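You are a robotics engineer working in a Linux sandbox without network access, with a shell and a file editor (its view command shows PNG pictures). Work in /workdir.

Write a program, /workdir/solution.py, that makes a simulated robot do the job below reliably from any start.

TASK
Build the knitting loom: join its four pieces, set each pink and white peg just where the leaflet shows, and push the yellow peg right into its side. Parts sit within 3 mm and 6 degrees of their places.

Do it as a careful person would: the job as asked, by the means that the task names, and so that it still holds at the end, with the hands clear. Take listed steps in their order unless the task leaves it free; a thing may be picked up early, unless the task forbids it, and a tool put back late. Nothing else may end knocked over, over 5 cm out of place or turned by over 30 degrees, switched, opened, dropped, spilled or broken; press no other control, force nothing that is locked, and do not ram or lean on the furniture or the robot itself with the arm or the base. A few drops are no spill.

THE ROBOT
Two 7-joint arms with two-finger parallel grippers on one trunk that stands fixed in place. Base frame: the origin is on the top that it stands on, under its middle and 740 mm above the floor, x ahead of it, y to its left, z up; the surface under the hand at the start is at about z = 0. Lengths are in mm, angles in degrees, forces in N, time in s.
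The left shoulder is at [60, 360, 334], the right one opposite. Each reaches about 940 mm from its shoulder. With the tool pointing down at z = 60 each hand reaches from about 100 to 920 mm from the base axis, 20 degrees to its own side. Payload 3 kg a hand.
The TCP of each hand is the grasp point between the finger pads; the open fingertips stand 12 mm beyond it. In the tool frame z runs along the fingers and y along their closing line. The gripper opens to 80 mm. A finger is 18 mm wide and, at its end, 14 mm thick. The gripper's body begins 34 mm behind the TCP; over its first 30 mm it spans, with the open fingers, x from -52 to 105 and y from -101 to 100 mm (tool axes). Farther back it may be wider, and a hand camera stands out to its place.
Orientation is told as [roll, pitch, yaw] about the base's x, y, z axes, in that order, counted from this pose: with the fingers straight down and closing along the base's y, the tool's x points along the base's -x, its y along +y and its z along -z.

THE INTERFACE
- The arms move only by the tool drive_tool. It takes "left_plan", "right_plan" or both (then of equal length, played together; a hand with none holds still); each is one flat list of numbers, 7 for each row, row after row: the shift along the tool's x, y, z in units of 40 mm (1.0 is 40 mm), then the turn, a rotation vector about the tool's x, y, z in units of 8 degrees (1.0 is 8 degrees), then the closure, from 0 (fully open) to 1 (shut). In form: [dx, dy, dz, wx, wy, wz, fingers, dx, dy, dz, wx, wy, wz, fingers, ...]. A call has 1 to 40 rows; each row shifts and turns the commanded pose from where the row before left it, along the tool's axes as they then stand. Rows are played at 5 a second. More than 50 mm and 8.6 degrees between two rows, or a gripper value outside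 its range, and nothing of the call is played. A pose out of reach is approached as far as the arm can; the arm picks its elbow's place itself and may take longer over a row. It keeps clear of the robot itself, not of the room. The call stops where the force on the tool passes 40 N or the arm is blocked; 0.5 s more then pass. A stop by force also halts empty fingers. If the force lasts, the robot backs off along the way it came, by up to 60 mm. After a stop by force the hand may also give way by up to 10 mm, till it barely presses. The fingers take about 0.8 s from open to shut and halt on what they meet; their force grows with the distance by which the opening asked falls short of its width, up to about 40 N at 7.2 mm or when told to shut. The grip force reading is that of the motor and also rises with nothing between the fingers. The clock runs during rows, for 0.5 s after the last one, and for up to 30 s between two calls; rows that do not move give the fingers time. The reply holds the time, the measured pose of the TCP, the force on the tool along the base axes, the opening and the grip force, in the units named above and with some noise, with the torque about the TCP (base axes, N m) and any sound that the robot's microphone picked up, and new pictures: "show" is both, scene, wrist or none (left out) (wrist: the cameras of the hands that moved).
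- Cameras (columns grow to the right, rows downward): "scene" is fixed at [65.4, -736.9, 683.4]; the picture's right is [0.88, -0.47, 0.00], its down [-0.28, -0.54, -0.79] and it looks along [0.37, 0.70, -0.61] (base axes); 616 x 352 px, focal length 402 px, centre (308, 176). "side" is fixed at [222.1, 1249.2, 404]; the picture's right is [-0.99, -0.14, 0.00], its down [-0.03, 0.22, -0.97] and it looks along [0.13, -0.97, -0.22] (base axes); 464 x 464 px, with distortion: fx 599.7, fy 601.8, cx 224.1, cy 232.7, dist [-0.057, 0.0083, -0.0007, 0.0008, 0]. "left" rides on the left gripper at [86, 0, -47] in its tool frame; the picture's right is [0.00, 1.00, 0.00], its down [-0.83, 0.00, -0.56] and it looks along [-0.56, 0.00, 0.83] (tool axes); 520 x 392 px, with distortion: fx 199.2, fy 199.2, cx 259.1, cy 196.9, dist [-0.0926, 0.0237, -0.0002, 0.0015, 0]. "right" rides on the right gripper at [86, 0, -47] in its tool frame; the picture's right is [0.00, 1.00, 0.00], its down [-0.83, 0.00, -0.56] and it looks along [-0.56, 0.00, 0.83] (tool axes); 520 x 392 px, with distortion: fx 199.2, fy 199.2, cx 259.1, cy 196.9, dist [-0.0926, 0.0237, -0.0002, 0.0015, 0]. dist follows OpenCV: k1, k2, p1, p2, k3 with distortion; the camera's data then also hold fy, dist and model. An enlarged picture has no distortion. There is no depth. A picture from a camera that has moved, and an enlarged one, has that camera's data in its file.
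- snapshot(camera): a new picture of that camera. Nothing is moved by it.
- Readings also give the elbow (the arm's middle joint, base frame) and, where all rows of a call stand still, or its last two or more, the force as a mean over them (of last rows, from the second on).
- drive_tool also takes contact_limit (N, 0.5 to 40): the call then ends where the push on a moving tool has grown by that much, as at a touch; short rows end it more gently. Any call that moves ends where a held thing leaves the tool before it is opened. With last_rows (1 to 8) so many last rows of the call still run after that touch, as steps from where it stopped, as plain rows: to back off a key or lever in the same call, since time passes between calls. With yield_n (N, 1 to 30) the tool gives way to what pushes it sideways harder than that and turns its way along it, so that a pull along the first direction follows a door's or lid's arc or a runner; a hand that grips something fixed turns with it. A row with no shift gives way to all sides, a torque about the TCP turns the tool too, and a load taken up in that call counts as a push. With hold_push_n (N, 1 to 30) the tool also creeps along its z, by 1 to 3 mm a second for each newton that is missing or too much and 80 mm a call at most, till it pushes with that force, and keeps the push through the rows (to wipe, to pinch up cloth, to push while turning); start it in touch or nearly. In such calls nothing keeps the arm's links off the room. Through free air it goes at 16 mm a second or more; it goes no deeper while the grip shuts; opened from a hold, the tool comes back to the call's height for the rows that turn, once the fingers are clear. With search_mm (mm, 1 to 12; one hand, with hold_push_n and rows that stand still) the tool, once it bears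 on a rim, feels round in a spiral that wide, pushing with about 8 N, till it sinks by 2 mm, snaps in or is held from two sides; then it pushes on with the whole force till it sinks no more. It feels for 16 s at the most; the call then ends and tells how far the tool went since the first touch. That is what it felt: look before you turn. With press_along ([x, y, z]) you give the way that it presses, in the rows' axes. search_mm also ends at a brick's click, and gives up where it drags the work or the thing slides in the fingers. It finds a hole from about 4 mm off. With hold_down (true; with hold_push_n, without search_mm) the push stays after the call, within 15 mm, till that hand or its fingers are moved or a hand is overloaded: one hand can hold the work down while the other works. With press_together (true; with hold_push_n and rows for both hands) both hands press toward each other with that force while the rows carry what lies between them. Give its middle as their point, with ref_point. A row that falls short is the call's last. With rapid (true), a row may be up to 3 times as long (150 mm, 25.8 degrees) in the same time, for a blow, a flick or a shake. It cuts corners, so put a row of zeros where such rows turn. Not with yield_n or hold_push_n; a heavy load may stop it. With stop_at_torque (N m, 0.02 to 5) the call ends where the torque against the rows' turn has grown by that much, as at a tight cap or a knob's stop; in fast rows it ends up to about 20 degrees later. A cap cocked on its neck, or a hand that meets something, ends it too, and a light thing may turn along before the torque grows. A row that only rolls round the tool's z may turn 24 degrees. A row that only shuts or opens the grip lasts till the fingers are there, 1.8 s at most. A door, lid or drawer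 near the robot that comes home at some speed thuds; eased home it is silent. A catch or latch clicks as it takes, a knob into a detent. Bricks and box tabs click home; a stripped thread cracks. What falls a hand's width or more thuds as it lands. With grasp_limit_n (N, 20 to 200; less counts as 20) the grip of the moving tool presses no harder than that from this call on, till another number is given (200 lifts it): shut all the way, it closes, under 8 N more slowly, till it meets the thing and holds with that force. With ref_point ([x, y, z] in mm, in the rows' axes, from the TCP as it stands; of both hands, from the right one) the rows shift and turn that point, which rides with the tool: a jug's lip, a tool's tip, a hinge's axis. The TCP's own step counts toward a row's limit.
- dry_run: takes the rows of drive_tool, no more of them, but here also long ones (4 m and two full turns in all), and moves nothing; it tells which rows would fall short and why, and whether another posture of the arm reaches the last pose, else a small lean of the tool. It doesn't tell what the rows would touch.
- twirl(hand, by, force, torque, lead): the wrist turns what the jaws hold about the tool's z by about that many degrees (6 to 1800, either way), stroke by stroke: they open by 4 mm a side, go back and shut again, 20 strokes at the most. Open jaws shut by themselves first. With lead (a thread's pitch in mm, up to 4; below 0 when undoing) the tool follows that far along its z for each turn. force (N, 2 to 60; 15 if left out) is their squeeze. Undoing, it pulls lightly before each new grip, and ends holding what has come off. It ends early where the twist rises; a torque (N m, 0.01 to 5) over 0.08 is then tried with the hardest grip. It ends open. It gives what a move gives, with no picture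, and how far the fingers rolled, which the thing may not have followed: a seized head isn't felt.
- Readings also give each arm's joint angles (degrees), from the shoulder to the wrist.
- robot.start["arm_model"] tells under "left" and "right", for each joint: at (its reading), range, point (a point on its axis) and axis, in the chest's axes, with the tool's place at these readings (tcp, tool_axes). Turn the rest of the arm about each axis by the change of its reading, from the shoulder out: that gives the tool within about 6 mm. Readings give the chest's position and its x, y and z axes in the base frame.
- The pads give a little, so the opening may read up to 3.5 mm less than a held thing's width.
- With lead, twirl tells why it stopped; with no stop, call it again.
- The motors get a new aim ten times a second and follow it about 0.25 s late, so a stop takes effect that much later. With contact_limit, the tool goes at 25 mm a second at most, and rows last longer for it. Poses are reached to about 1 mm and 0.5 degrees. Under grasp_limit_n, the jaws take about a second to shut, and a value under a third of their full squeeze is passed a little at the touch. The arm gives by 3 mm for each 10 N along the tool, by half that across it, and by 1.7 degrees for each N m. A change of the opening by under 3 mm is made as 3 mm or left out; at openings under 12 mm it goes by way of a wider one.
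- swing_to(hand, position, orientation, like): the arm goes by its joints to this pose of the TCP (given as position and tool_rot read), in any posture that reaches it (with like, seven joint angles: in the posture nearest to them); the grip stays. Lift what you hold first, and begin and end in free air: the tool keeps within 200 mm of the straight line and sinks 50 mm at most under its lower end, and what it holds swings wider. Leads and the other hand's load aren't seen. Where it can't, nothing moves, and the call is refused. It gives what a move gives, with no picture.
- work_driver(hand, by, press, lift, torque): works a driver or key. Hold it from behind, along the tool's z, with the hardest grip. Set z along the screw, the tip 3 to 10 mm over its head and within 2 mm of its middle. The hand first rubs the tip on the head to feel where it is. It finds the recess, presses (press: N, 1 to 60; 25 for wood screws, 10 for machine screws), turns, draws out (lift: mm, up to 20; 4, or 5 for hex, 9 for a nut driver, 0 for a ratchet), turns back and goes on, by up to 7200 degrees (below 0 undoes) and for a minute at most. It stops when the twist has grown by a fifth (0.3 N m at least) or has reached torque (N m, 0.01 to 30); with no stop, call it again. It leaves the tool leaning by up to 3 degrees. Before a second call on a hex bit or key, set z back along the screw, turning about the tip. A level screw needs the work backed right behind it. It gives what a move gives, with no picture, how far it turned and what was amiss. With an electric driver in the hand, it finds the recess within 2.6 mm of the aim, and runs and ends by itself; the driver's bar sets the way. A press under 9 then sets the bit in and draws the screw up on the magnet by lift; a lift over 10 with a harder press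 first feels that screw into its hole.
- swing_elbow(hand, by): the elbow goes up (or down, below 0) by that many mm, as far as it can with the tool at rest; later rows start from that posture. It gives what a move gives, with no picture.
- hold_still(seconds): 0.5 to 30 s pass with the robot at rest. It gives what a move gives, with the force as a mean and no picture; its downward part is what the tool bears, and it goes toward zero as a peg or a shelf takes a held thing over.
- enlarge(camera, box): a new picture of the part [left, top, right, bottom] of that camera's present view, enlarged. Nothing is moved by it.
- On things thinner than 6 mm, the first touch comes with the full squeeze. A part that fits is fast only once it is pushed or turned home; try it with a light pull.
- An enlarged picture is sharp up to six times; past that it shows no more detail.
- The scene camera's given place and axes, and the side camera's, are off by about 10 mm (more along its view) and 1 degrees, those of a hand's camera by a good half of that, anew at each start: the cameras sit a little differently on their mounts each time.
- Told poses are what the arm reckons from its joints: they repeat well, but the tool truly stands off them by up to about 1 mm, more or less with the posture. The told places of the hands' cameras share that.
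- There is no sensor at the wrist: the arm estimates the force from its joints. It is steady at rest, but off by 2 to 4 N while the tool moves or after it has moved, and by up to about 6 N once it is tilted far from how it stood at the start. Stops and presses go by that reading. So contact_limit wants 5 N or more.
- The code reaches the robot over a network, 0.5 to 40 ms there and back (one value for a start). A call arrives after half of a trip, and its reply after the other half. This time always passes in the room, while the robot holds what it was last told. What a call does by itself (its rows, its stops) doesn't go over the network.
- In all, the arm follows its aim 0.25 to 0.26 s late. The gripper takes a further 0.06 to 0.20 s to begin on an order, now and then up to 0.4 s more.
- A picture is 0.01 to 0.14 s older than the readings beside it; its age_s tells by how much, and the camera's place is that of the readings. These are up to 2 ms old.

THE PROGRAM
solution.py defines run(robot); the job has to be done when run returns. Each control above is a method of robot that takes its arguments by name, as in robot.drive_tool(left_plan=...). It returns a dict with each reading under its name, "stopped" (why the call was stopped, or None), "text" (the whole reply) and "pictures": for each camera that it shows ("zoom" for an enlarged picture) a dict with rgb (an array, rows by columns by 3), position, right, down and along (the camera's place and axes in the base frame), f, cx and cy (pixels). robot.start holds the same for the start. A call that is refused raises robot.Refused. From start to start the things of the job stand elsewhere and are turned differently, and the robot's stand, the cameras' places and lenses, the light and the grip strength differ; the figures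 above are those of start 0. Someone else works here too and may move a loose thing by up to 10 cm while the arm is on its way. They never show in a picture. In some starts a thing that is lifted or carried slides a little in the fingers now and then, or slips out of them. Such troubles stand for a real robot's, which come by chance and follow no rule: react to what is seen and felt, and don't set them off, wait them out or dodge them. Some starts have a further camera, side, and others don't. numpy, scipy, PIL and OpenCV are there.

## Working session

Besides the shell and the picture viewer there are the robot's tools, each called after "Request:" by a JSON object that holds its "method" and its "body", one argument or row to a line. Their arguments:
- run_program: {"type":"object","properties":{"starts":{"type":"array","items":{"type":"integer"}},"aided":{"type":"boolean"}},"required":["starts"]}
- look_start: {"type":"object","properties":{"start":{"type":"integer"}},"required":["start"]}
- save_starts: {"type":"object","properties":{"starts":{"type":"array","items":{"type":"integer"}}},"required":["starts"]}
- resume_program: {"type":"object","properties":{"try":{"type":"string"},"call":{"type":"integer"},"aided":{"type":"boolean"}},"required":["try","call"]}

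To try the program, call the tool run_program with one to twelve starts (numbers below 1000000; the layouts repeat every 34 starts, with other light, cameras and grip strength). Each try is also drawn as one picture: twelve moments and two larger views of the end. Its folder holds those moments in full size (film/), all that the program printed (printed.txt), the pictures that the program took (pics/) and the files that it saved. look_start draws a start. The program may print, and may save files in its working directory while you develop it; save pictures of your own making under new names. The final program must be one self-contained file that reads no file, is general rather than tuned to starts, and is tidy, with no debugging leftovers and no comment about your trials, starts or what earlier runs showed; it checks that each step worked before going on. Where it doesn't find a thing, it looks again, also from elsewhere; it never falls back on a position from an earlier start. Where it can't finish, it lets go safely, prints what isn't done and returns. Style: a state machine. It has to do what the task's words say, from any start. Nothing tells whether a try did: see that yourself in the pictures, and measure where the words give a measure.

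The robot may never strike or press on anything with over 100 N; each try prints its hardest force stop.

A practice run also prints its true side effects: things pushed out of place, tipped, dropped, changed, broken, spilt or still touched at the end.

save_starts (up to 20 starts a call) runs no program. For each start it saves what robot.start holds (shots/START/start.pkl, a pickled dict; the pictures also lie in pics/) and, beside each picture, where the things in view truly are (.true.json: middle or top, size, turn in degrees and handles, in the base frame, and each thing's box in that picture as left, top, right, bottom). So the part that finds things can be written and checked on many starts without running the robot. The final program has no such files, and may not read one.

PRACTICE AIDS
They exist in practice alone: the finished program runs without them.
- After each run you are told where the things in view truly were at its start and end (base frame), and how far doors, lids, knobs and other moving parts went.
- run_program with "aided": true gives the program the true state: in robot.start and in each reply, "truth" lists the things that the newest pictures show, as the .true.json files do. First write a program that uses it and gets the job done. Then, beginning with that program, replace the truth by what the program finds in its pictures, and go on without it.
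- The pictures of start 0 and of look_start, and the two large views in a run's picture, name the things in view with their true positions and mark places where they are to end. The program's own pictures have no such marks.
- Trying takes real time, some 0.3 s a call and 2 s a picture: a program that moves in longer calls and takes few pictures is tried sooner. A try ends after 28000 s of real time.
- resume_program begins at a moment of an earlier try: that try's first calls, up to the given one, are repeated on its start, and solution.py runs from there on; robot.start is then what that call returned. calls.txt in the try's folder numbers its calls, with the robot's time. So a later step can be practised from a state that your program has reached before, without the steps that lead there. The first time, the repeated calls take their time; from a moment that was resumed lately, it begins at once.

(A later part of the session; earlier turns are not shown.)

Request:
{"method": "run_program", "body": {
  "starts": [37,41,43,44,48,56,57,63]
}}

```text
start 37: the program ran to its end; ended at 1037 s after 721 calls; force stops 0; side effects: none; picture: runs/037_start37/film.png
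truly, at the start (base frame, mm): knitting loom bar middle [209.0, -313.0, 11.0], turned -60.0 degrees; knitting loom bar middle [416.0, -192.0, 11.0], turned -96.0 degrees; knitting loom bend middle [98.0, -144.0, 11.0], turned 151.0 degrees; knitting loom bend middle [358.0, -365.0, 11.0], turned -141.0 degrees; loom peg middle [241.0, 140.0, 26.0], turned -58.0 degrees; loom peg middle [326.0, 38.0, 36.0], turned -113.0 degrees; loom peg middle [384.0, 61.0, 36.0], turned -113.0 degrees; loom peg middle [367.0, 21.0, 36.0], turned -113.0 degrees; loom peg middle [424.0, 45.0, 36.0], turned -113.0 degrees; loom peg middle [407.0, 4.0, 36.0], turned -113.0 degrees; loom peg middle [508.0, 25.0, 6.0], turned -81.0 degrees; loom peg middle [248.0, -459.0, 26.0], turned -122.0 degrees; loom peg middle [292.0, -627.0, 26.0], turned -137.0 degrees; loom peg middle [313.0, -508.0, 36.0], turned -90.0 degrees; loom peg middle [313.0, -552.0, 36.0], turned -90.0 degrees; loom peg middle [357.0, -508.0, 36.0], turned -90.0 degrees
truly, at the end (base frame, mm): knitting loom bar middle [458.0, 238.0, 11.0], turned 136.0 degrees; knitting loom bar middle [387.0, 168.0, 11.0], turned -44.0 degrees; knitting loom bend middle [486.0, 140.0, 11.0], turned -45.0 degrees; knitting loom bend middle [358.0, 266.0, 11.0], turned 135.0 degrees; loom peg middle [386.0, 168.0, 34.0], turned -67.0 degrees; loom peg middle [430.0, 265.0, 34.0], turned -132.0 degrees; loom peg middle [362.0, 289.0, 34.0], turned -146.0 degrees; loom peg middle [510.0, 144.0, 34.0], turned -146.0 degrees; loom peg middle [485.0, 212.0, 34.0], turned -100.0 degrees; loom peg middle [335.0, 224.0, 34.0], turned -103.0 degrees; loom peg middle [444.0, 117.0, 34.0], turned 169.0 degrees; loom peg middle [400.0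, 289.0, 34.0], turned 59.0 degrees; loom peg middle [359.0, 194.0, 34.0], turned -72.0 degrees; loom peg middle [335.0, 262.0, 34.0], turned -11.0 degrees; loom peg middle [482.0, 117.0, 34.0], turned -11.0 degrees; loom peg middle [414.0, 141.0, 34.0], turned 42.0 degrees
call 586 AIM: the white peg is not seen in the hand
The loom is built.
tasks 25 setbacks 1 calls 721 clock 1037.5 real 1432

start 41: the program did not end by itself; ended at 72 s after 57 calls; force stops 0; side effects: none; picture: runs/037_start41/film.png
truly, at the start (base frame, mm): knitting loom bar middle [261.0, -302.0, 11.0], turned 12.0 degrees; knitting loom bar middle [246.0, -138.0, 11.0], turned 7.0 degrees; knitting loom bend middle [397.0, 165.0, 11.0], turned -18.0 degrees; knitting loom bend middle [311.0, -414.0, 11.0], turned -90.0 degrees; loom peg middle [214.0, 142.0, 26.0], turned 100.0 degrees; loom peg middle [166.0, -1.0, 36.0], turned -73.0 degrees; loom peg middle [239.0, 182.0, 26.0], turned -129.0 degrees; loom peg middle [208.0, 12.0, 36.0], turned -73.0 degrees; loom peg middle [237.0, 67.0, 36.0], turned -73.0 degrees; loom peg middle [250.0, 25.0, 36.0], turned -73.0 degrees; loom peg middle [279.0, 80.0, 36.0], turned -73.0 degrees; loom peg middle [187.0, -381.0, 26.0], turned -175.0 degrees; loom peg middle [194.0, -552.0, 26.0], turned 42.0 degrees; loom peg middle [379.0, -510.0, 36.0], turned -93.0 degrees; loom peg middle [377.0, -554.0, 36.0], turned -93.0 degrees; loom peg middle [423.0, -512.0, 36.0], turned -93.0 degrees
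truly, at the end (base frame, mm): knitting loom bar middle [261.0, -302.0, 11.0], turned 12.0 degrees; knitting loom bar middle [246.0, -138.0, 11.0], turned 7.0 degrees; knitting loom bend middle [397.0, 165.0, 11.0], turned -18.0 degrees; knitting loom bend middle [311.0, -414.0, 11.0], turned -90.0 degrees; loom peg middle [214.0, 142.0, 26.0], turned 100.0 degrees; loom peg middle [166.0, -1.0, 36.0], turned -73.0 degrees; loom peg middle [239.0, 182.0, 26.0], turned -129.0 degrees; loom peg middle [208.0, 12.0, 36.0], turned -73.0 degrees; loom peg middle [237.0, 67.0, 36.0], turned -73.0 degrees; loom peg middle [250.0, 25.0, 36.0], turned -73.0 degrees; loom peg middle [279.0, 80.0, 36.0], turned -73.0 degrees; loom peg middle [187.0, -381.0, 26.0], turned -175.0 degrees; loom peg middle [194.0, -552.0, 26.0], turned 42.0 degrees; loom peg middle [379.0, -510.0, 36.0], turned -93.0 degrees; loom peg middle [377.0, -554.0, 36.0], turned -93.0 degrees; loom peg middle [423.0, -512.0, 36.0], turned -93.0 degrees

start 43: the program ran to its end; ended at 1086 s after 779 calls; force stops 0; side effects: none; picture: runs/037_start43/film.png
truly, at the start (base frame, mm): knitting loom bar middle [213.0, -254.0, 11.0], turned 132.0 degrees; knitting loom bar middle [219.0, -402.0, 11.0], turned -57.0 degrees; knitting loom bend middle [361.0, -271.0, 11.0], turned -101.0 degrees; knitting loom bend middle [415.0, -514.0, 11.0], turned -90.0 degrees; loom peg middle [66.0, -184.0, 26.0], turned 152.0 degrees; loom peg middle [280.0, -78.0, 36.0], turned -113.0 degrees; loom peg middle [338.0, -55.0, 36.0], turned -113.0 degrees; loom peg middle [321.0, -95.0, 36.0], turned -113.0 degrees; loom peg middle [379.0, -72.0, 36.0], turned -113.0 degrees;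 loom peg middle [361.0, -113.0, 36.0], turned -113.0 degrees; loom peg middle [419.0, -90.0, 36.0], turned -113.0 degrees; loom peg middle [246.0, -723.0, 36.0], turned -92.0 degrees; loom peg middle [107.0, -685.0, 26.0], turned 58.0 degrees; loom peg middle [236.0, -640.0, 26.0], turned -63.0 degrees; loom peg middle [288.0, -769.0, 36.0], turned -92.0 degrees; loom peg middle [334.0, -726.0, 36.0], turned -92.0 degrees
truly, at the end (base frame, mm): knitting loom bar middle [410.0, 148.0, 11.0], turned 47.0 degrees; knitting loom bar middle [338.0, 217.0, 11.0], turned 47.0 degrees; knitting loom bend middle [313.0, 117.0, 11.0], turned -134.0 degrees; knitting loom bend middle [435.0, 249.0, 11.0], turned 47.0 degrees; loom peg middle [317.0, 94.0, 34.0], turned 173.0 degrees; loom peg middle [338.0, 217.0, 34.0], turned -131.0 degrees; loom peg middle [458.0, 245.0, 34.0], turned -90.0 degrees; loom peg middle [289.0, 158.0, 34.0], turned -100.0 degrees; loom peg middle [436.0, 176.0, 34.0], turned -91.0 degrees; loom peg middle [385.0, 121.0, 34.0], turned -112.0 degrees; loom peg middle [393.0, 271.0, 34.0], turned -91.0 degrees; loom peg middle [459.0, 207.0, 34.0], turned 22.0 degrees; loom peg middle [410.0, 148.0, 34.0], turned -151.0 degrees; loom peg middle [290.0, 120.0, 34.0], turned 56.0 degrees; loom peg middle [363.0, 245.0, 34.0], turned 17.0 degrees; loom peg middle [356.0, 95.0, 34.0], turned 0.0 degrees
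call 526 SEAT: the white peg did not go home
call 632 CHOOSE: no white peg is to be seen
call 779 CHOOSE: no white peg is to be seen
Not done: white peg 3, white peg 5, yellow peg
tasks 19 setbacks 3 calls 779 clock 1085.9 real 1609

start 44: the program ran to its end; ended at 885 s after 640 calls; force stops 0; side effects: none; picture: runs/037_start44/film.png
truly, at the start (base frame, mm): knitting loom bar middle [215.0, -573.0, 11.0], turned 92.0 degrees; knitting loom bar middle [244.0, -369.0, 11.0], turned -102.0 degrees; knitting loom bend middle [378.0, -583.0, 11.0], turned -50.0 degrees; knitting loom bend middle [101.0, -570.0, 11.0], turned 109.0 degrees; loom peg middle [150.0, -200.0, 26.0], turned 159.0 degrees; loom peg middle [243.0, -216.0, 36.0], turned -90.0 degrees; loom peg middle [288.0, -172.0, 36.0], turned -90.0 degrees; loom peg middle [287.0, -216.0, 36.0], turned -90.0 degrees; loom peg middle [332.0, -173.0, 36.0], turned -90.0 degrees; loom peg middle [420.0, -253.0, 26.0], turned -86.0 degrees; loom peg middle [438.0, -160.0, 26.0], turned -13.0 degrees; loom peg middle [180.0, -690.0, 26.0], turned 166.0 degrees; loom peg middle [120.0, -871.0, 26.0], turned 172.0 degrees; loom peg middle [313.0, -808.0, 36.0], turned -90.0 degrees; loom peg middle [254.0, -744.0, 26.0], turned 11.0 degrees; loom peg middle [492.0, -651.0, 26.0], turned 0.0 degrees
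truly, at the end (base frame, mm): knitting loom bar middle [336.0, 28.0, 11.0], turned -14.0 degrees; knitting loom bar middle [361.0, 125.0, 11.0], turned -14.0 degrees; knitting loom bend middle [435.0, 54.0, 11.0], turned -15.0 degrees; knitting loom bend middle [261.0, 98.0, 11.0], turned 165.0 degrees; loom peg middle [434.0, 102.0, 34.0], turned -160.0 degrees; loom peg middle [443.0, 33.0, 34.0], turned -31.0 degrees; loom peg middle [361.0, 125.0, 34.0], turned -36.0 degrees; loom peg middle [299.0, 38.0, 34.0], turned -75.0 degrees; loom peg middle [286.0, 140.0, 34.0], turned -72.0 degrees; loom peg middle [372.0, 19.0, 34.0], turned -84.0 degrees; loom peg middle [243.0, 83.0, 34.0], turned 6.0 degrees; loom peg middle [454.0, 69.0, 34.0], turned -46.0 degrees; loom peg middle [263.0, 50.0, 34.0], turned -16.0 degrees; loom peg middle [253.0, 120.0, 34.0], turned -20.0 degrees; loom peg middle [398.0, 116.0, 34.0], turned 161.0 degrees; loom peg middle [336.0, 28.0, 34.0], turned 121.0 degrees
The loom is built.
tasks 21 setbacks 0 calls 640 clock 885.1 real 1343

start 48: the program ran to its end; ended at 855 s after 702 calls; force stops 0; side effects: none; picture: runs/037_start48/film.png
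truly, at the start (base frame, mm): knitting loom bar middle [117.0, -179.0, 11.0], turned 71.0 degrees; knitting loom bar middle [239.0, -461.0, 11.0], turned -114.0 degrees; knitting loom bend middle [330.0, -187.0, 11.0], turned -98.0 degrees; knitting loom bend middle [437.0, -360.0, 11.0], turned -43.0 degrees; loom peg middle [182.0, -6.0, 26.0], turned 63.0 degrees; loom peg middle [308.0, -12.0, 36.0], turned -80.0 degrees; loom peg middle [343.0, 38.0, 36.0], turned -80.0 degrees; loom peg middle [351.0, -5.0, 36.0], turned -80.0 degrees; loom peg middle [387.0, 46.0, 36.0], turned -80.0 degrees; loom peg middle [453.0, -112.0, 26.0], turned 44.0 degrees; loom peg middle [430.0, 54.0, 36.0], turned -80.0 degrees; loom peg middle [186.0, -608.0, 6.0], turned 86.0 degrees; loom peg middle [107.0, -677.0, 26.0], turned 150.0 degrees; loom peg middle [283.0, -546.0, 6.0], turned 175.0 degrees; loom peg middle [278.0, -634.0, 36.0], turned -91.0 degrees; loom peg middle [338.0, -451.0, 26.0], turned -77.0 degrees
truly, at the end (base frame, mm): knitting loom bar middle [376.0, 172.0, 11.0], turned 47.0 degrees; knitting loom bar middle [304.0, 241.0, 11.0], turned 47.0 degrees; knitting loom bend middle [278.0, 141.0, 11.0], turned -134.0 degrees; knitting loom bend middle [402.0, 271.0, 11.0], turned 46.0 degrees; loom peg middle [350.0, 144.0, 34.0], turned 24.0 degrees; loom peg middle [283.0, 118.0, 34.0], turned -74.0 degrees; loom peg middle [402.0, 199.0, 34.0], turned -47.0 degrees; loom peg middle [254.0, 183.0, 34.0], turned -30.0 degrees; loom peg middle [304.0, 241.0, 34.0], turned -57.0 degrees; loom peg middle [425.0, 268.0, 34.0], turned 83.0 degrees; loom peg middle [360.0, 294.0, 34.0], turned -44.0 degrees; loom peg middle [398.0, 294.0, 34.0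], turned 31.0 degrees; loom peg middle [255.0, 144.0, 34.0], turned -44.0 degrees; loom peg middle [321.0, 119.0, 34.0], turned 103.0 degrees; loom peg middle [426.0, 229.0, 34.0], turned 29.0 degrees; loom peg middle [330.0, 269.0, 34.0], turned -19.0 degrees
call 493 FETCH: the white peg is not where it was
The loom is built.
tasks 25 setbacks 1 calls 702 clock 854.8 real 1270

start 56: the program ran to its end; ended at 1189 s after 863 calls; force stops 0; side effects: none; picture: runs/037_start56/film.png
truly, at the start (base frame, mm): knitting loom bar middle [278.0, -88.0, 11.0], turned -147.0 degrees; knitting loom bar middle [125.0, -3.0, 11.0], turned 105.0 degrees; knitting loom bend middle [75.0, 182.0, 11.0], turned -122.0 degrees; knitting loom bend middle [367.0, 83.0, 11.0], turned 68.0 degrees; loom peg middle [227.0, 292.0, 26.0], turned -132.0 degrees; loom peg middle [303.0, 238.0, 36.0], turned -66.0 degrees; loom peg middle [326.0, 296.0, 36.0], turned -66.0 degrees; loom peg middle [343.0, 255.0, 36.0], turned -66.0 degrees; loom peg middle [366.0, 313.0, 36.0], turned -66.0 degrees; loom peg middle [384.0, 273.0, 36.0], turned -66.0 degrees; loom peg middle [407.0, 331.0, 36.0], turned -66.0 degrees; loom peg middle [173.0, -243.0, 6.0], turned 86.0 degrees; loom peg middle [101.0, -213.0, 26.0], turned 139.0 degrees; loom peg middle [263.0, -258.0, 36.0], turned -90.0 degrees; loom peg middle [161.0, -232.0, 26.0], turned 8.0 degrees; loom peg middle [179.0, -142.0, 26.0], turned 106.0 degrees
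truly, at the end (base frame, mm): knitting loom bar middle [363.0, 556.0, 11.0], turned -90.0 degrees; knitting loom bar middle [463.0, 556.0, 11.0], turned 90.0 degrees; knitting loom bend middle [413.0, 466.0, 11.0], turned -90.0 degrees; knitting loom bend middle [412.0, 646.0, 11.0], turned 90.0 degrees; loom peg middle [458.0, 632.0, 34.0], turned 139.0 degrees; loom peg middle [463.0, 556.0, 34.0], turned -91.0 degrees; loom peg middle [363.0, 594.0, 34.0], turned -27.0 degrees; loom peg middle [363.0, 518.0, 34.0], turned -32.0 degrees; loom peg middle [459.0, 479.0, 34.0], turned -60.0 degrees; loom peg middle [393.0, 659.0, 34.0], turned -33.0 degrees; loom peg middle [394.0, 453.0, 34.0], turned -59.0 degrees; loom peg middle [367.0, 480.0, 34.0], turned -56.0 degrees; loom peg middle [432.0, 452.0, 34.0], turned -86.0 degrees; loom peg middle [463.0, 593.0, 34.0], turned -6.0 degrees; loom peg middle [463.0, 518.0, 34.0], turned 47.0 degrees; loom peg middle [366.0, 632.0, 34.0], turned -103.0 degrees
call 319 CHECK: the pink peg is not where it was
call 404 CHECK: the pink peg is not where it was
call 661 FETCH: the white peg is not where it was
call 750 CHECK: the white peg is not where it was
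The loom is built.
tasks 24 setbacks 4 calls 863 clock 1188.7 real 1640

start 57: the program ran to its end; ended at 1246 s after 942 calls; force stops 0; side effects: none; picture: runs/037_start57/film.png
truly, at the start (base frame, mm): knitting loom bar middle [75.0, -697.0, 11.0], turned -103.0 degrees; knitting loom bar middle [336.0, -477.0, 11.0], turned -68.0 degrees; knitting loom bend middle [87.0, -513.0, 11.0], turned 51.0 degrees; knitting loom bend middle [317.0, -348.0, 11.0], turned 90.0 degrees; loom peg middle [181.0, -130.0, 26.0], turned 112.0 degrees; loom peg middle [121.0, -224.0, 36.0], turned -102.0 degrees; loom peg middle [173.0, -190.0, 36.0], turned -102.0 degrees; loom peg middle [164.0, -233.0, 36.0], turned -102.0 degrees; loom peg middle [216.0, -199.0, 36.0], turned -102.0 degrees; loom peg middle [316.0, -178.0, 26.0], turned -154.0 degrees; loom peg middle [259.0, -208.0, 36.0], turned -102.0 degrees; loom peg middle [191.0, -556.0, 26.0], turned -137.0 degrees; loom peg middle [147.0, -753.0, 26.0], turned -85.0 degrees; loom peg middle [274.0, -690.0, 26.0], turned 12.0 degrees; loom peg middle [287.0, -828.0, 36.0], turned -104.0 degrees; loom peg middle [340.0, -796.0, 36.0], turned -104.0 degrees
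truly, at the end (base frame, mm): knitting loom bar middle [313.0, 36.0, 11.0], turned -76.0 degrees; knitting loom bar middle [409.0, 61.0, 11.0], turned 104.0 degrees; knitting loom bend middle [339.0, 135.0, 11.0], turned 104.0 degrees; knitting loom bend middle [383.0, -39.0, 11.0], turned -75.0 degrees; loom peg middle [304.0, 73.0, 34.0], turned 138.0 degrees; loom peg middle [317.0, 144.0, 34.0], turned -72.0 degrees; loom peg middle [368.0, -57.0, 34.0], turned -43.0 degrees; loom peg middle [410.0, 61.0, 34.0], turned -29.0 degrees; loom peg middle [424.0, -14.0, 34.0], turned -119.0 degrees; loom peg middle [387.0, 134.0, 34.0], turned -102.0 degrees; loom peg middle [354.0, 153.0, 34.0], turned 58.0 degrees; loom peg middle [400.0, 98.0, 34.0], turned 32.0 degrees; loom peg middle [419.0, 24.0, 34.0], turned 114.0 degrees; loom peg middle [298.0, 111.0, 34.0], turned -1.0 degrees; loom peg middle [335.0, -37.0, 34.0], turned 56.0 degrees; loom peg middle [313.0, 36.0, 34.0], turned 3.0 degrees
call 539 FETCH: the white peg is not where it was
call 820 FETCH: the right hand did not arrive: stopped in row 5 (right hand): the force on the tool changed by as much as was asked; the commanded pose now lies on the row's line, as far along as the tool got
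call 879 FETCH: the right hand did not arrive: stopped in row 5 (right hand): the force on the tool changed by as much as was asked; the commanded pose now lies on the row's line, as far along as the tool got
call 938 FETCH: the right hand did not arrive: stopped in row 5 (right hand): the force on the tool changed by as much as was asked; the commanded pose now lies on the row's line, as far along as the tool got
Not done: yellow peg
tasks 24 setbacks 4 calls 942 clock 1245.9 real 1739

start 63: the program ran to its end; ended at 825 s after 598 calls; force stops 0; side effects: none; picture: runs/037_start63/film.png
truly, at the start (base frame, mm): knitting loom bar middle [307.0, -403.0, 11.0], turned 4.0 degrees; knitting loom bar middle [219.0, -300.0, 11.0], turned 68.0 degrees; knitting loom bend middle [233.0, -142.0, 11.0], turned -137.0 degrees; knitting loom bend middle [379.0, -242.0, 11.0], turned -23.0 degrees; loom peg middle [203.0, -42.0, 26.0], turned -146.0 degrees; loom peg middle [280.0, -25.0, 36.0], turned -84.0 degrees; loom peg middle [319.0, 23.0, 36.0], turned -84.0 degrees; loom peg middle [324.0, -21.0, 36.0], turned -84.0 degrees; loom peg middle [363.0, 27.0, 36.0], turned -84.0 degrees; loom peg middle [367.0, -17.0, 36.0], turned -84.0 degrees; loom peg middle [407.0, 32.0, 36.0], turned -84.0 degrees; loom peg middle [162.0, -455.0, 26.0], turned 49.0 degrees; loom peg middle [211.0, -723.0, 6.0], turned -12.0 degrees; loom peg middle [446.0, -416.0, 26.0], turned -67.0 degrees; loom peg middle [266.0, -683.0, 36.0], turned -98.0 degrees; loom peg middle [379.0, -480.0, 26.0], turned -118.0 degrees
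truly, at the end (base frame, mm): knitting loom bar middle [382.0, 175.0, 11.0], turned 46.0 degrees; knitting loom bar middle [312.0, 247.0, 11.0], turned 46.0 degrees; knitting loom bend middle [284.0, 147.0, 11.0], turned -135.0 degrees; knitting loom bend middle [411.0, 275.0, 11.0], turned 44.0 degrees; loom peg middle [434.0, 270.0, 34.0], turned -128.0 degrees; loom peg middle [288.0, 124.0, 34.0], turned -49.0 degrees; loom peg middle [261.0, 189.0, 34.0], turned -31.0 degrees; loom peg middle [312.0, 247.0, 34.0], turned -54.0 degrees; loom peg middle [369.0, 298.0, 34.0], turned -73.0 degrees; loom peg middle [409.0, 202.0, 34.0], turned -43.0 degrees; loom peg middle [355.0, 148.0, 34.0], turned -44.0 degrees; loom peg middle [407.0, 298.0, 34.0], turned -159.0 degrees; loom peg middle [326.0, 124.0, 34.0], turned 116.0 degrees; loom peg middle [261.0, 151.0, 34.0], turned 20.0 degrees; loom peg middle [286.0, 220.0, 34.0], turned 26.0 degrees; loom peg middle [382.0, 175.0, 34.0], turned -39.0 degrees
The loom is built.
tasks 22 setbacks 0 calls 598 clock 824.8 real 1279
```

```bash
cd /workdir; python3 dev/sum.py 037
```

```text
== 037_start37

   found {'teal_f': 3, 'purple_f': 1, 'wood_f': 3, 'pink': 7, 'white': 7, 'yellow': 1} lying 1 seated 0
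   site [420. 210.] 135.0d
  57 purple bar>spot l c17.7 L-28/-28 
  78 purple bar l c0.2 L-0/-0 
  97 right bend l c0.8 L-0/-0 e ok 1.15
 124 left bend l c2.6 L15/15 ee ok 1.14
 163 teal bar l c0.1 L-0/-0 (gap 0.57)e ok 0.6
 186 pink peg 5 r c0.3 L0/-0 e ok 0.14
 214 pink peg 2 r c0.7 L0/0 e ok 0.11
 239 pink peg 7 r c0.7 L0/0 e ok 0.27
 260 pink peg 4 r c0.6 L0/-0 e ok 0.7
 288 pink peg 3 r c0.7 L0/0 e ok 0.4
 311 pink peg 1 r c0.6 L0/-0 ee ok 0.77
 342 pink peg>spot r c8.4 L30/30 
 359 pink peg>spot l c1.5 L48/-40 
 378 pink peg 6 l c0.3 L-0/0 e ok 0.76
 407 white peg 4 r c0.4 L-0/-0 e ok 0.19
 432 white peg 1 r c0.7 L0/-0 e ok 0.21
 454 white peg 5 r c0.7 L0/0 e ok 1.13
 475 white peg 7 r c2.5 L15/15 e ok 0.55
 502 white peg 6 r c1.6 L0/-0 e ok 0.73
 525 white peg 3 r c2.6 L15/15 e ok 0.83
 546 white peg>spot r c3.6 L30/30 
 562 white peg 2 r c0.5 L0/0 ee
   !! AIM call 585 TROUBLE the white peg is not seen in the hand
   found {'wood_f': 3, 'purple_f': 1, 'teal_f': 3, 'pink': 7, 'white': 7, 'yellow': 1} lying 0 seated 17
 643 white peg 2 r c2.1 L16/15 e ok 0.45
 665 yellow peg r c4.1 L-0/0 e
 693 yellow peg r c3.8 L1/-1  ok 1.19
INSPECT call 709 clock 1003.9 real 1415
PARK call 719 clock 1031.3 real 1430
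== 037_start41

   found {'teal_f': 3, 'purple_f': 1, 'wood_f': 3, 'pink': 7, 'white': 7, 'yellow': 1} lying 1 seated 0
== 037_start43

   found {'teal_f': 3, 'purple_f': 1, 'wood_f': 3, 'pink': 7, 'white': 7, 'yellow': 1} lying 0 seated 0
   site [375. 180.] 45.0
  57 purple bar l c6.6 L30/30 
  77 left bend l c0.5 L-0/-0 e ok 1.5
 108 right bend r c0.1 L-0/1 e ok 1.44
 140 teal bar>spot r c6.8 L47/47 
 158 teal bar r c0.1 L-0/-0 (gap 0.46)e ok 0.7
 183 pink peg 7 l c0.4 L0/0 e ok 0.53
 211 pink peg 4 l c0.6 L-0/-0 e ok 0.37
 234 pink peg 3 l c0.6 L-0/-0 e ok 0.39
 258 pink peg 2 l c0.6 L-0/-0 e ok 0.14
 281 pink peg 1 l c0.6 L-0/0 e ok 0.14
 304 pink peg 5 r c0.6 L-0/-0 e ok 0.24
 327 pink peg 6 r c0.6 L0/0 e ok 0.39
 350 white peg 6 r c0.3 L-0/0 e ok 0.8
 371 white peg 5 r c0.3 L-0/-1 e ok 0.94
 399 white peg 1 r c0.4 L-0/0 e ok 0.26
 424 white peg 2 r c0.6 L-0/0 e ok 0.67
 448 white peg 4 r c0.7 L-0/-0 e ok 0.56
 473 white peg 7 r c0.7 L0/-0 e ok 0.2
 496 white peg 3 r c0.8 L0/-0 ee
   !! SEAT call 519 TROUBLE the white peg did not go home
   found {'wood_f': 3, 'purple_f': 1, 'teal_f': 3, 'pink': 6, 'white': 6, 'yellow': 1} lying 0 seated 16
   found {'wood_f': 3, 'teal_f': 3, 'purple_f': 1, 'pink': 7, 'white': 5, 'yellow': 1} lying 0 seated 16
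   !! CHOOSE call 632 TROUBLE no white peg is to be seen
   found {'wood_f': 3, 'purple_f': 1, 'teal_f': 3, 'pink': 7, 'white': 6, 'yellow': 1} lying 0 seated 17
   found {'purple_f': 1, 'wood_f': 3, 'teal_f': 3, 'pink': 7, 'white': 6, 'yellow': 1} lying 0 seated 17
   found {'wood_f': 3, 'purple_f': 1, 'teal_f': 3, 'pink': 7, 'white': 5, 'yellow': 1} lying 0 seated 16
   !! CHOOSE call 779 TROUBLE no white peg is to be seen
PARK call 779 clock 1085.9 real 1609
== 037_start44

   found {'teal_f': 3, 'purple_f': 1, 'wood_f': 3, 'pink': 7, 'white': 7, 'yellow': 1} lying 0 seated 0
   site [345.  75.] -15.0
  56 purple bar r c2.7 L15/15 
  76 right bend r c0.1 L-0/-0 e ok 1.71
 100 teal bend>spot r c5.0 L30/30 
 116 left bend r c0.2 L-0/0 e ok 1.37
 147 teal bar>spot l c7.3 L-15/-15 
 167 teal bar l c0.2 L-0/0 (gap -0.32)e ok 0.69
 196 pink peg 2 l c0.3 L0/0 e ok 0.49
 217 pink peg 7 l c0.4 L0/1 e ok 0.19
 243 pink peg 3 l c0.7 L0/-0 e ok 0.39
 272 pink peg 4 l c0.9 L0/0 eeeeeee ok 0.89
 361 pink peg 1 l c0.6 L0/-0 e ok 0.38
 384 pink peg 5 l c0.7 L0/0 e ok 0.32
 407 pink peg 6 r c0.7 L-0/-0 e ok 0.38
 430 white peg 7 r c0.4 L0/0 e ok 1.07
 455 white peg 3 r c0.4 L-0/-0 e ok 0.49
 476 white peg 1 r c0.4 L-0/-0 e ok 0.19
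 497 white peg 4 r c0.4 L-0/0 e ok 0.23
 521 white peg 5 r c0.5 L-0/0 eee ok 0.3
 564 white peg 2 r c0.7 L0/0 e ok 0.92
 585 white peg 6 r c0.8 L0/0 e ok 0.29
 608 yellow peg r c3.8 L-0/-0 e ok 1.52
INSPECT call 630 clock 863.0 real 1330
PARK call 638 clock 879.4 real 1340
== 037_start48

   found {'teal_f': 3, 'wood_f': 3, 'purple_f': 1, 'pink': 7, 'white': 7, 'yellow': 1} lying 2 seated 0
   site [345. 210.] 45.0
  57 purple bar l c1.0 L-0/-0 
  77 left bend l c0.5 L-0/-0 e
   !! RELEASE call 110 rock
   !! RELEASE call 110 rock
   !! RELEASE call 110 rock
   !! RELEASE call 110 rock ok 1.49
 124 right bend r c0.1 L-0/0 e ok 1.39
 151 teal bar>spot r c8.8 L47/47 
 169 teal bar r c0.1 L-0/-1 (gap 0.68)e ok 0.28
 200 pink peg 3 r c0.3 L-0/0 e ok 0.47
 229 pink peg 1 r c0.4 L0/-0 e ok 0.25
 250 pink peg 2 r c0.6 L-0/0 e ok 0.49
 274 pink peg 6 r c0.7 L-0/-0 e ok 0.33
 298 pink peg 7 r c0.6 L-0/0 e ok 0.44
 319 pink peg 4 r c0.7 L0/-0 e ok 0.35
 342 pink peg 5 r c0.6 L0/0 e ok 0.44
 367 white peg 1 r c1.0 L0/0 e ok 0.29
 388 white peg 6 r c1.1 L-0/0 e ok 0.6
 418 white peg 2 r c0.7 L-0/-0 e ok 0.92
 440 white peg 5 r c0.7 L0/0 e ok 0.87
 462 white peg 4 r c2.0 L15/15 e ok 0.48
 485 white peg>spot r c6.5 L-15/-15 
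   !! FETCH call 486 TROUBLE the white peg is not where it was
   found {'wood_f': 3, 'purple_f': 1, 'teal_f': 3, 'pink': 7, 'white': 7, 'yellow': 1} lying 2 seated 16
 546 white peg>spot r c6.6 L15/15 
 563 white peg>spot r c1.6 L48/-40 
 579 white peg 7 r c0.4 L-0/-0 e ok 0.5
 603 white peg>spot r c7.5 L16/15 
 619 white peg>spot r c1.8 L48/-40 
 635 white peg 3 r c0.5 L-0/-0 e ok 0.07
 659 yellow peg r c3.9 L0/0 e ok 1.2
INSPECT call 688 clock 826.3 real 1253
PARK call 700 clock 845.8 real 1266
== 037_start56

   found {'purple_f': 1, 'teal_f': 3, 'wood_f': 3, 'pink': 7, 'white': 7, 'yellow': 1} lying 1 seated 0
   site [405. 555.] -90.0
  56 purple bar l c1.5 L-0/-0 
  78 left bend l c0.2 L-0/-0 e ok 0.95
 108 teal bend>spot r c3.1 L-15/-15 
 128 right bend l c0.0 L-0/0 e ok 0.89
 155 teal bar>spot l c3.5 L15/15 
 171 teal bar l c0.2 L-0/-0 (gap 0.86)e(gap 0.27)e(gap 0.01)e ok 0.35
 220 pink peg 3 l c0.6 L-0/-0 e ok 1.13
 245 pink peg 7 l c0.6 L-1/-0 e ok 0.83
 269 pink peg 4 l c2.1 L-0/-0 e ok 0.37
 290 pink peg 1 l c2.5 L15/15 ee
   !! CHECK call 318 TROUBLE the pink peg is not where it was
   found {'teal_f': 3, 'purple_f': 1, 'wood_f': 3, 'pink': 7, 'white': 7, 'yellow': 1} lying 2 seated 8
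 372 pink peg 2 l c2.3 L15/15 ee
   !! CHECK call 403 TROUBLE the pink peg is not where it was
   found {'wood_f': 3, 'purple_f': 1, 'teal_f': 3, 'pink': 7, 'white': 7, 'yellow': 1} lying 1 seated 9
 457 pink peg 5 l c2.7 L15/15 e ok 0.86
 478 pink peg 6 l c5.8 L40/40 e ok 1.46
 499 white peg 7 l c0.4 L0/0 e ok 1.25
 522 white peg 6 l c0.4 L0/0 e ok 0.38
 549 white peg 1 l c0.4 L-0/-0 e ok 0.66
 573 white peg 5 l c0.8 L0/-1 e ok 0.83
 602 white peg 3 l c2.9 L-15/-15 e ok 0.62
 627 white peg 4 l c3.3 L-15/-15 e ok 0.51
 657 white peg>spot l c8.3 L30/30 
   !! FETCH call 658 TROUBLE the white peg is not where it was
   found {'wood_f': 3, 'teal_f': 3, 'purple_f': 1, 'pink': 7, 'white': 7, 'yellow': 1} lying 1 seated 17
 714 white peg>spot l c7.8 L30/30 
 732 white peg>spot r c2.2 L48/-40 
   !! CHECK call 749 TROUBLE the white peg is not where it was
   found {'wood_f': 3, 'teal_f': 3, 'purple_f': 1, 'pink': 7, 'white': 7, 'yellow': 1} lying 0 seated 17
 803 white peg 2 l c0.7 L0/-0 e ok 0.7
 827 yellow peg l c4.5 L-0/-0 e ok 0.93
INSPECT call 855 clock 1168.2 real 1628
PARK call 861 clock 1180.3 real 1637
== 037_start57

   found {'purple_f': 1, 'teal_f': 3, 'wood_f': 3, 'pink': 7, 'white': 7, 'yellow': 1} lying 0 seated 0
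   site [360.  60.] -75.0
  56 purple bar r c0.5 L-0/-0 
  76 right bend l c0.5 L-0/-0 e ok 1.26
 114 teal bend>spot r c6.9 L40/40 
 132 left bend r c0.1 L-0/0 e ok 2.33
 156 teal bar r c1.4 L15/13 (gap 0.14)e ok 2.31
 186 pink peg 1 l c0.3 L0/0 e ok 0.65
 212 pink peg 4 l c0.3 L0/-0 ee ok 0.3
 244 pink peg 6 l c0.7 L0/0 e ok 0.51
 267 pink peg 5 l c0.7 L-0/0 e ok 0.29
 289 pink peg 7 l c0.6 L0/1 eeeeee ok 0.23
 353 pink peg 3 l c3.3 L-15/-15 e ok 0.51
 377 pink peg 2 l c3.4 L-15/-15 e ok 0.23
 401 white peg 4 r c0.3 L0/-0 e ok 1.31
 427 white peg 5 r c0.3 L-0/0 eeeeeee ok 0.67
 505 white peg 3 r c0.8 L0/-0 e ok 0.63d
 529 white peg 1 r c1.0 L-0/0 
   !! FETCH call 533 TROUBLE the white peg is not where it was
   found {'wood_f': 3, 'teal_f': 3, 'purple_f': 1, 'pink': 7, 'white': 7, 'yellow': 1} lying 0 seated 14
 592 white peg 7 r c0.9 L-0/-0 e ok 0.6
 622 white peg 2 r c1.1 L-0/1 eee ok 0.35
 664 white peg 1 r c1.0 L-0/-0 eee ok 1.77
 716 white peg>spot r c3.4 L30/30 
 732 white peg 6 r c0.5 L0/-0 eeeeeee ok 0.39
 813 yellow peg r c3.9 L0/-1 
   !! FETCH call 814 TROUBLE the right hand did not arrive: stopped in row 5 (right hand): the force on the tool changed by as much as was asked; the commanded pose now lies on the row's line, as far along as the tool got
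   found {'wood_f': 3, 'teal_f': 3, 'purple_f': 1, 'pink': 7, 'white': 7, 'yellow': 1} lying 0 seated 18
 873 yellow peg r c5.1 L-0/-0 
   !! FETCH call 874 TROUBLE the right hand did not arrive: stopped in row 5 (right hand): the force on the tool changed by as much as was asked; the commanded pose now lies on the row's line, as far along as the tool got
   found {'wood_f': 3, 'teal_f': 3, 'purple_f': 1, 'pink': 7, 'white': 7, 'yellow': 1} lying 0 seated 18
 932 yellow peg r c3.9 L-0/-0 
   !! FETCH call 933 TROUBLE the right hand did not arrive: stopped in row 5 (right hand): the force on the tool changed by as much as was asked; the commanded pose now lies on the row's line, as far along as the tool got
PARK call 940 clock 1240.9 real 1736
== 037_start63

   found {'purple_f': 1, 'teal_f': 3, 'wood_f': 3, 'pink': 7, 'white': 7, 'yellow': 1} lying 1 seated 0
   site [345. 210.] 45.0
  56 purple bar r c2.8 L30/30 
  75 right bend r c0.1 L-0/-0 e ok 1.12
 110 left bend l c0.5 L-0/0 e ok 0.64
 143 teal bar>spot l c3.4 L-15/-15 
 159 teal bar r c0.2 L-0/-0 (gap 0.1)e ok 0.5
 191 pink peg 3 r c0.4 L-0/-0 e ok 0.29
 216 pink peg 1 r c0.7 L0/-0 e ok 0.39
 240 pink peg 2 r c0.7 L-0/0 e ok 0.64
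 263 pink peg 6 r c0.7 L-0/-0 e ok 0.4
 287 pink peg 4 r c0.6 L-0/-0 e ok 0.39
 317 pink peg 7 r c0.7 L-1/-0 e ok 0.17
 338 pink peg 5 r c0.6 L-0/-0 e ok 0.62
 360 white peg 1 r c0.3 L-1/-0 e ok 0.32
 382 white peg 6 r c0.3 L-0/-0 e ok 0.84
 408 white peg 2 r c0.3 L-0/0 e ok 1.12
 434 white peg 5 r c0.6 L0/0 e ok 0.89
 458 white peg 4 r c0.6 L0/-0 e ok 0.45
 482 white peg>spot r c1.8 L48/-40 
 499 white peg 7 r c0.4 L-0/-0 e ok 0.54
 523 white peg>spot r c7.0 L55/55 
 539 white peg 3 r c0.5 L0/0 e ok 0.36
 565 yellow peg r c3.8 L-0/0 e ok 1.5
INSPECT call 590 clock 804.0 real 1265
PARK call 596 clock 817.5 real 1276
```

```bash
cd /workdir && ls && wc -l src/*.py dev/tail.py
```

```text
__pycache__
dev
pics
runs
shots
solution.py
src
start0
tr.py
   111 src/00_head.py
   242 src/10_shapes.py
   275 src/20_vision.py
   326 src/30_finding.py
   172 src/40_arms.py
    87 src/50_world.py
   139 src/55_loom.py
   294 src/60_planning.py
   537 src/70_job.py
    92 dev/tail.py
  2275 total
```

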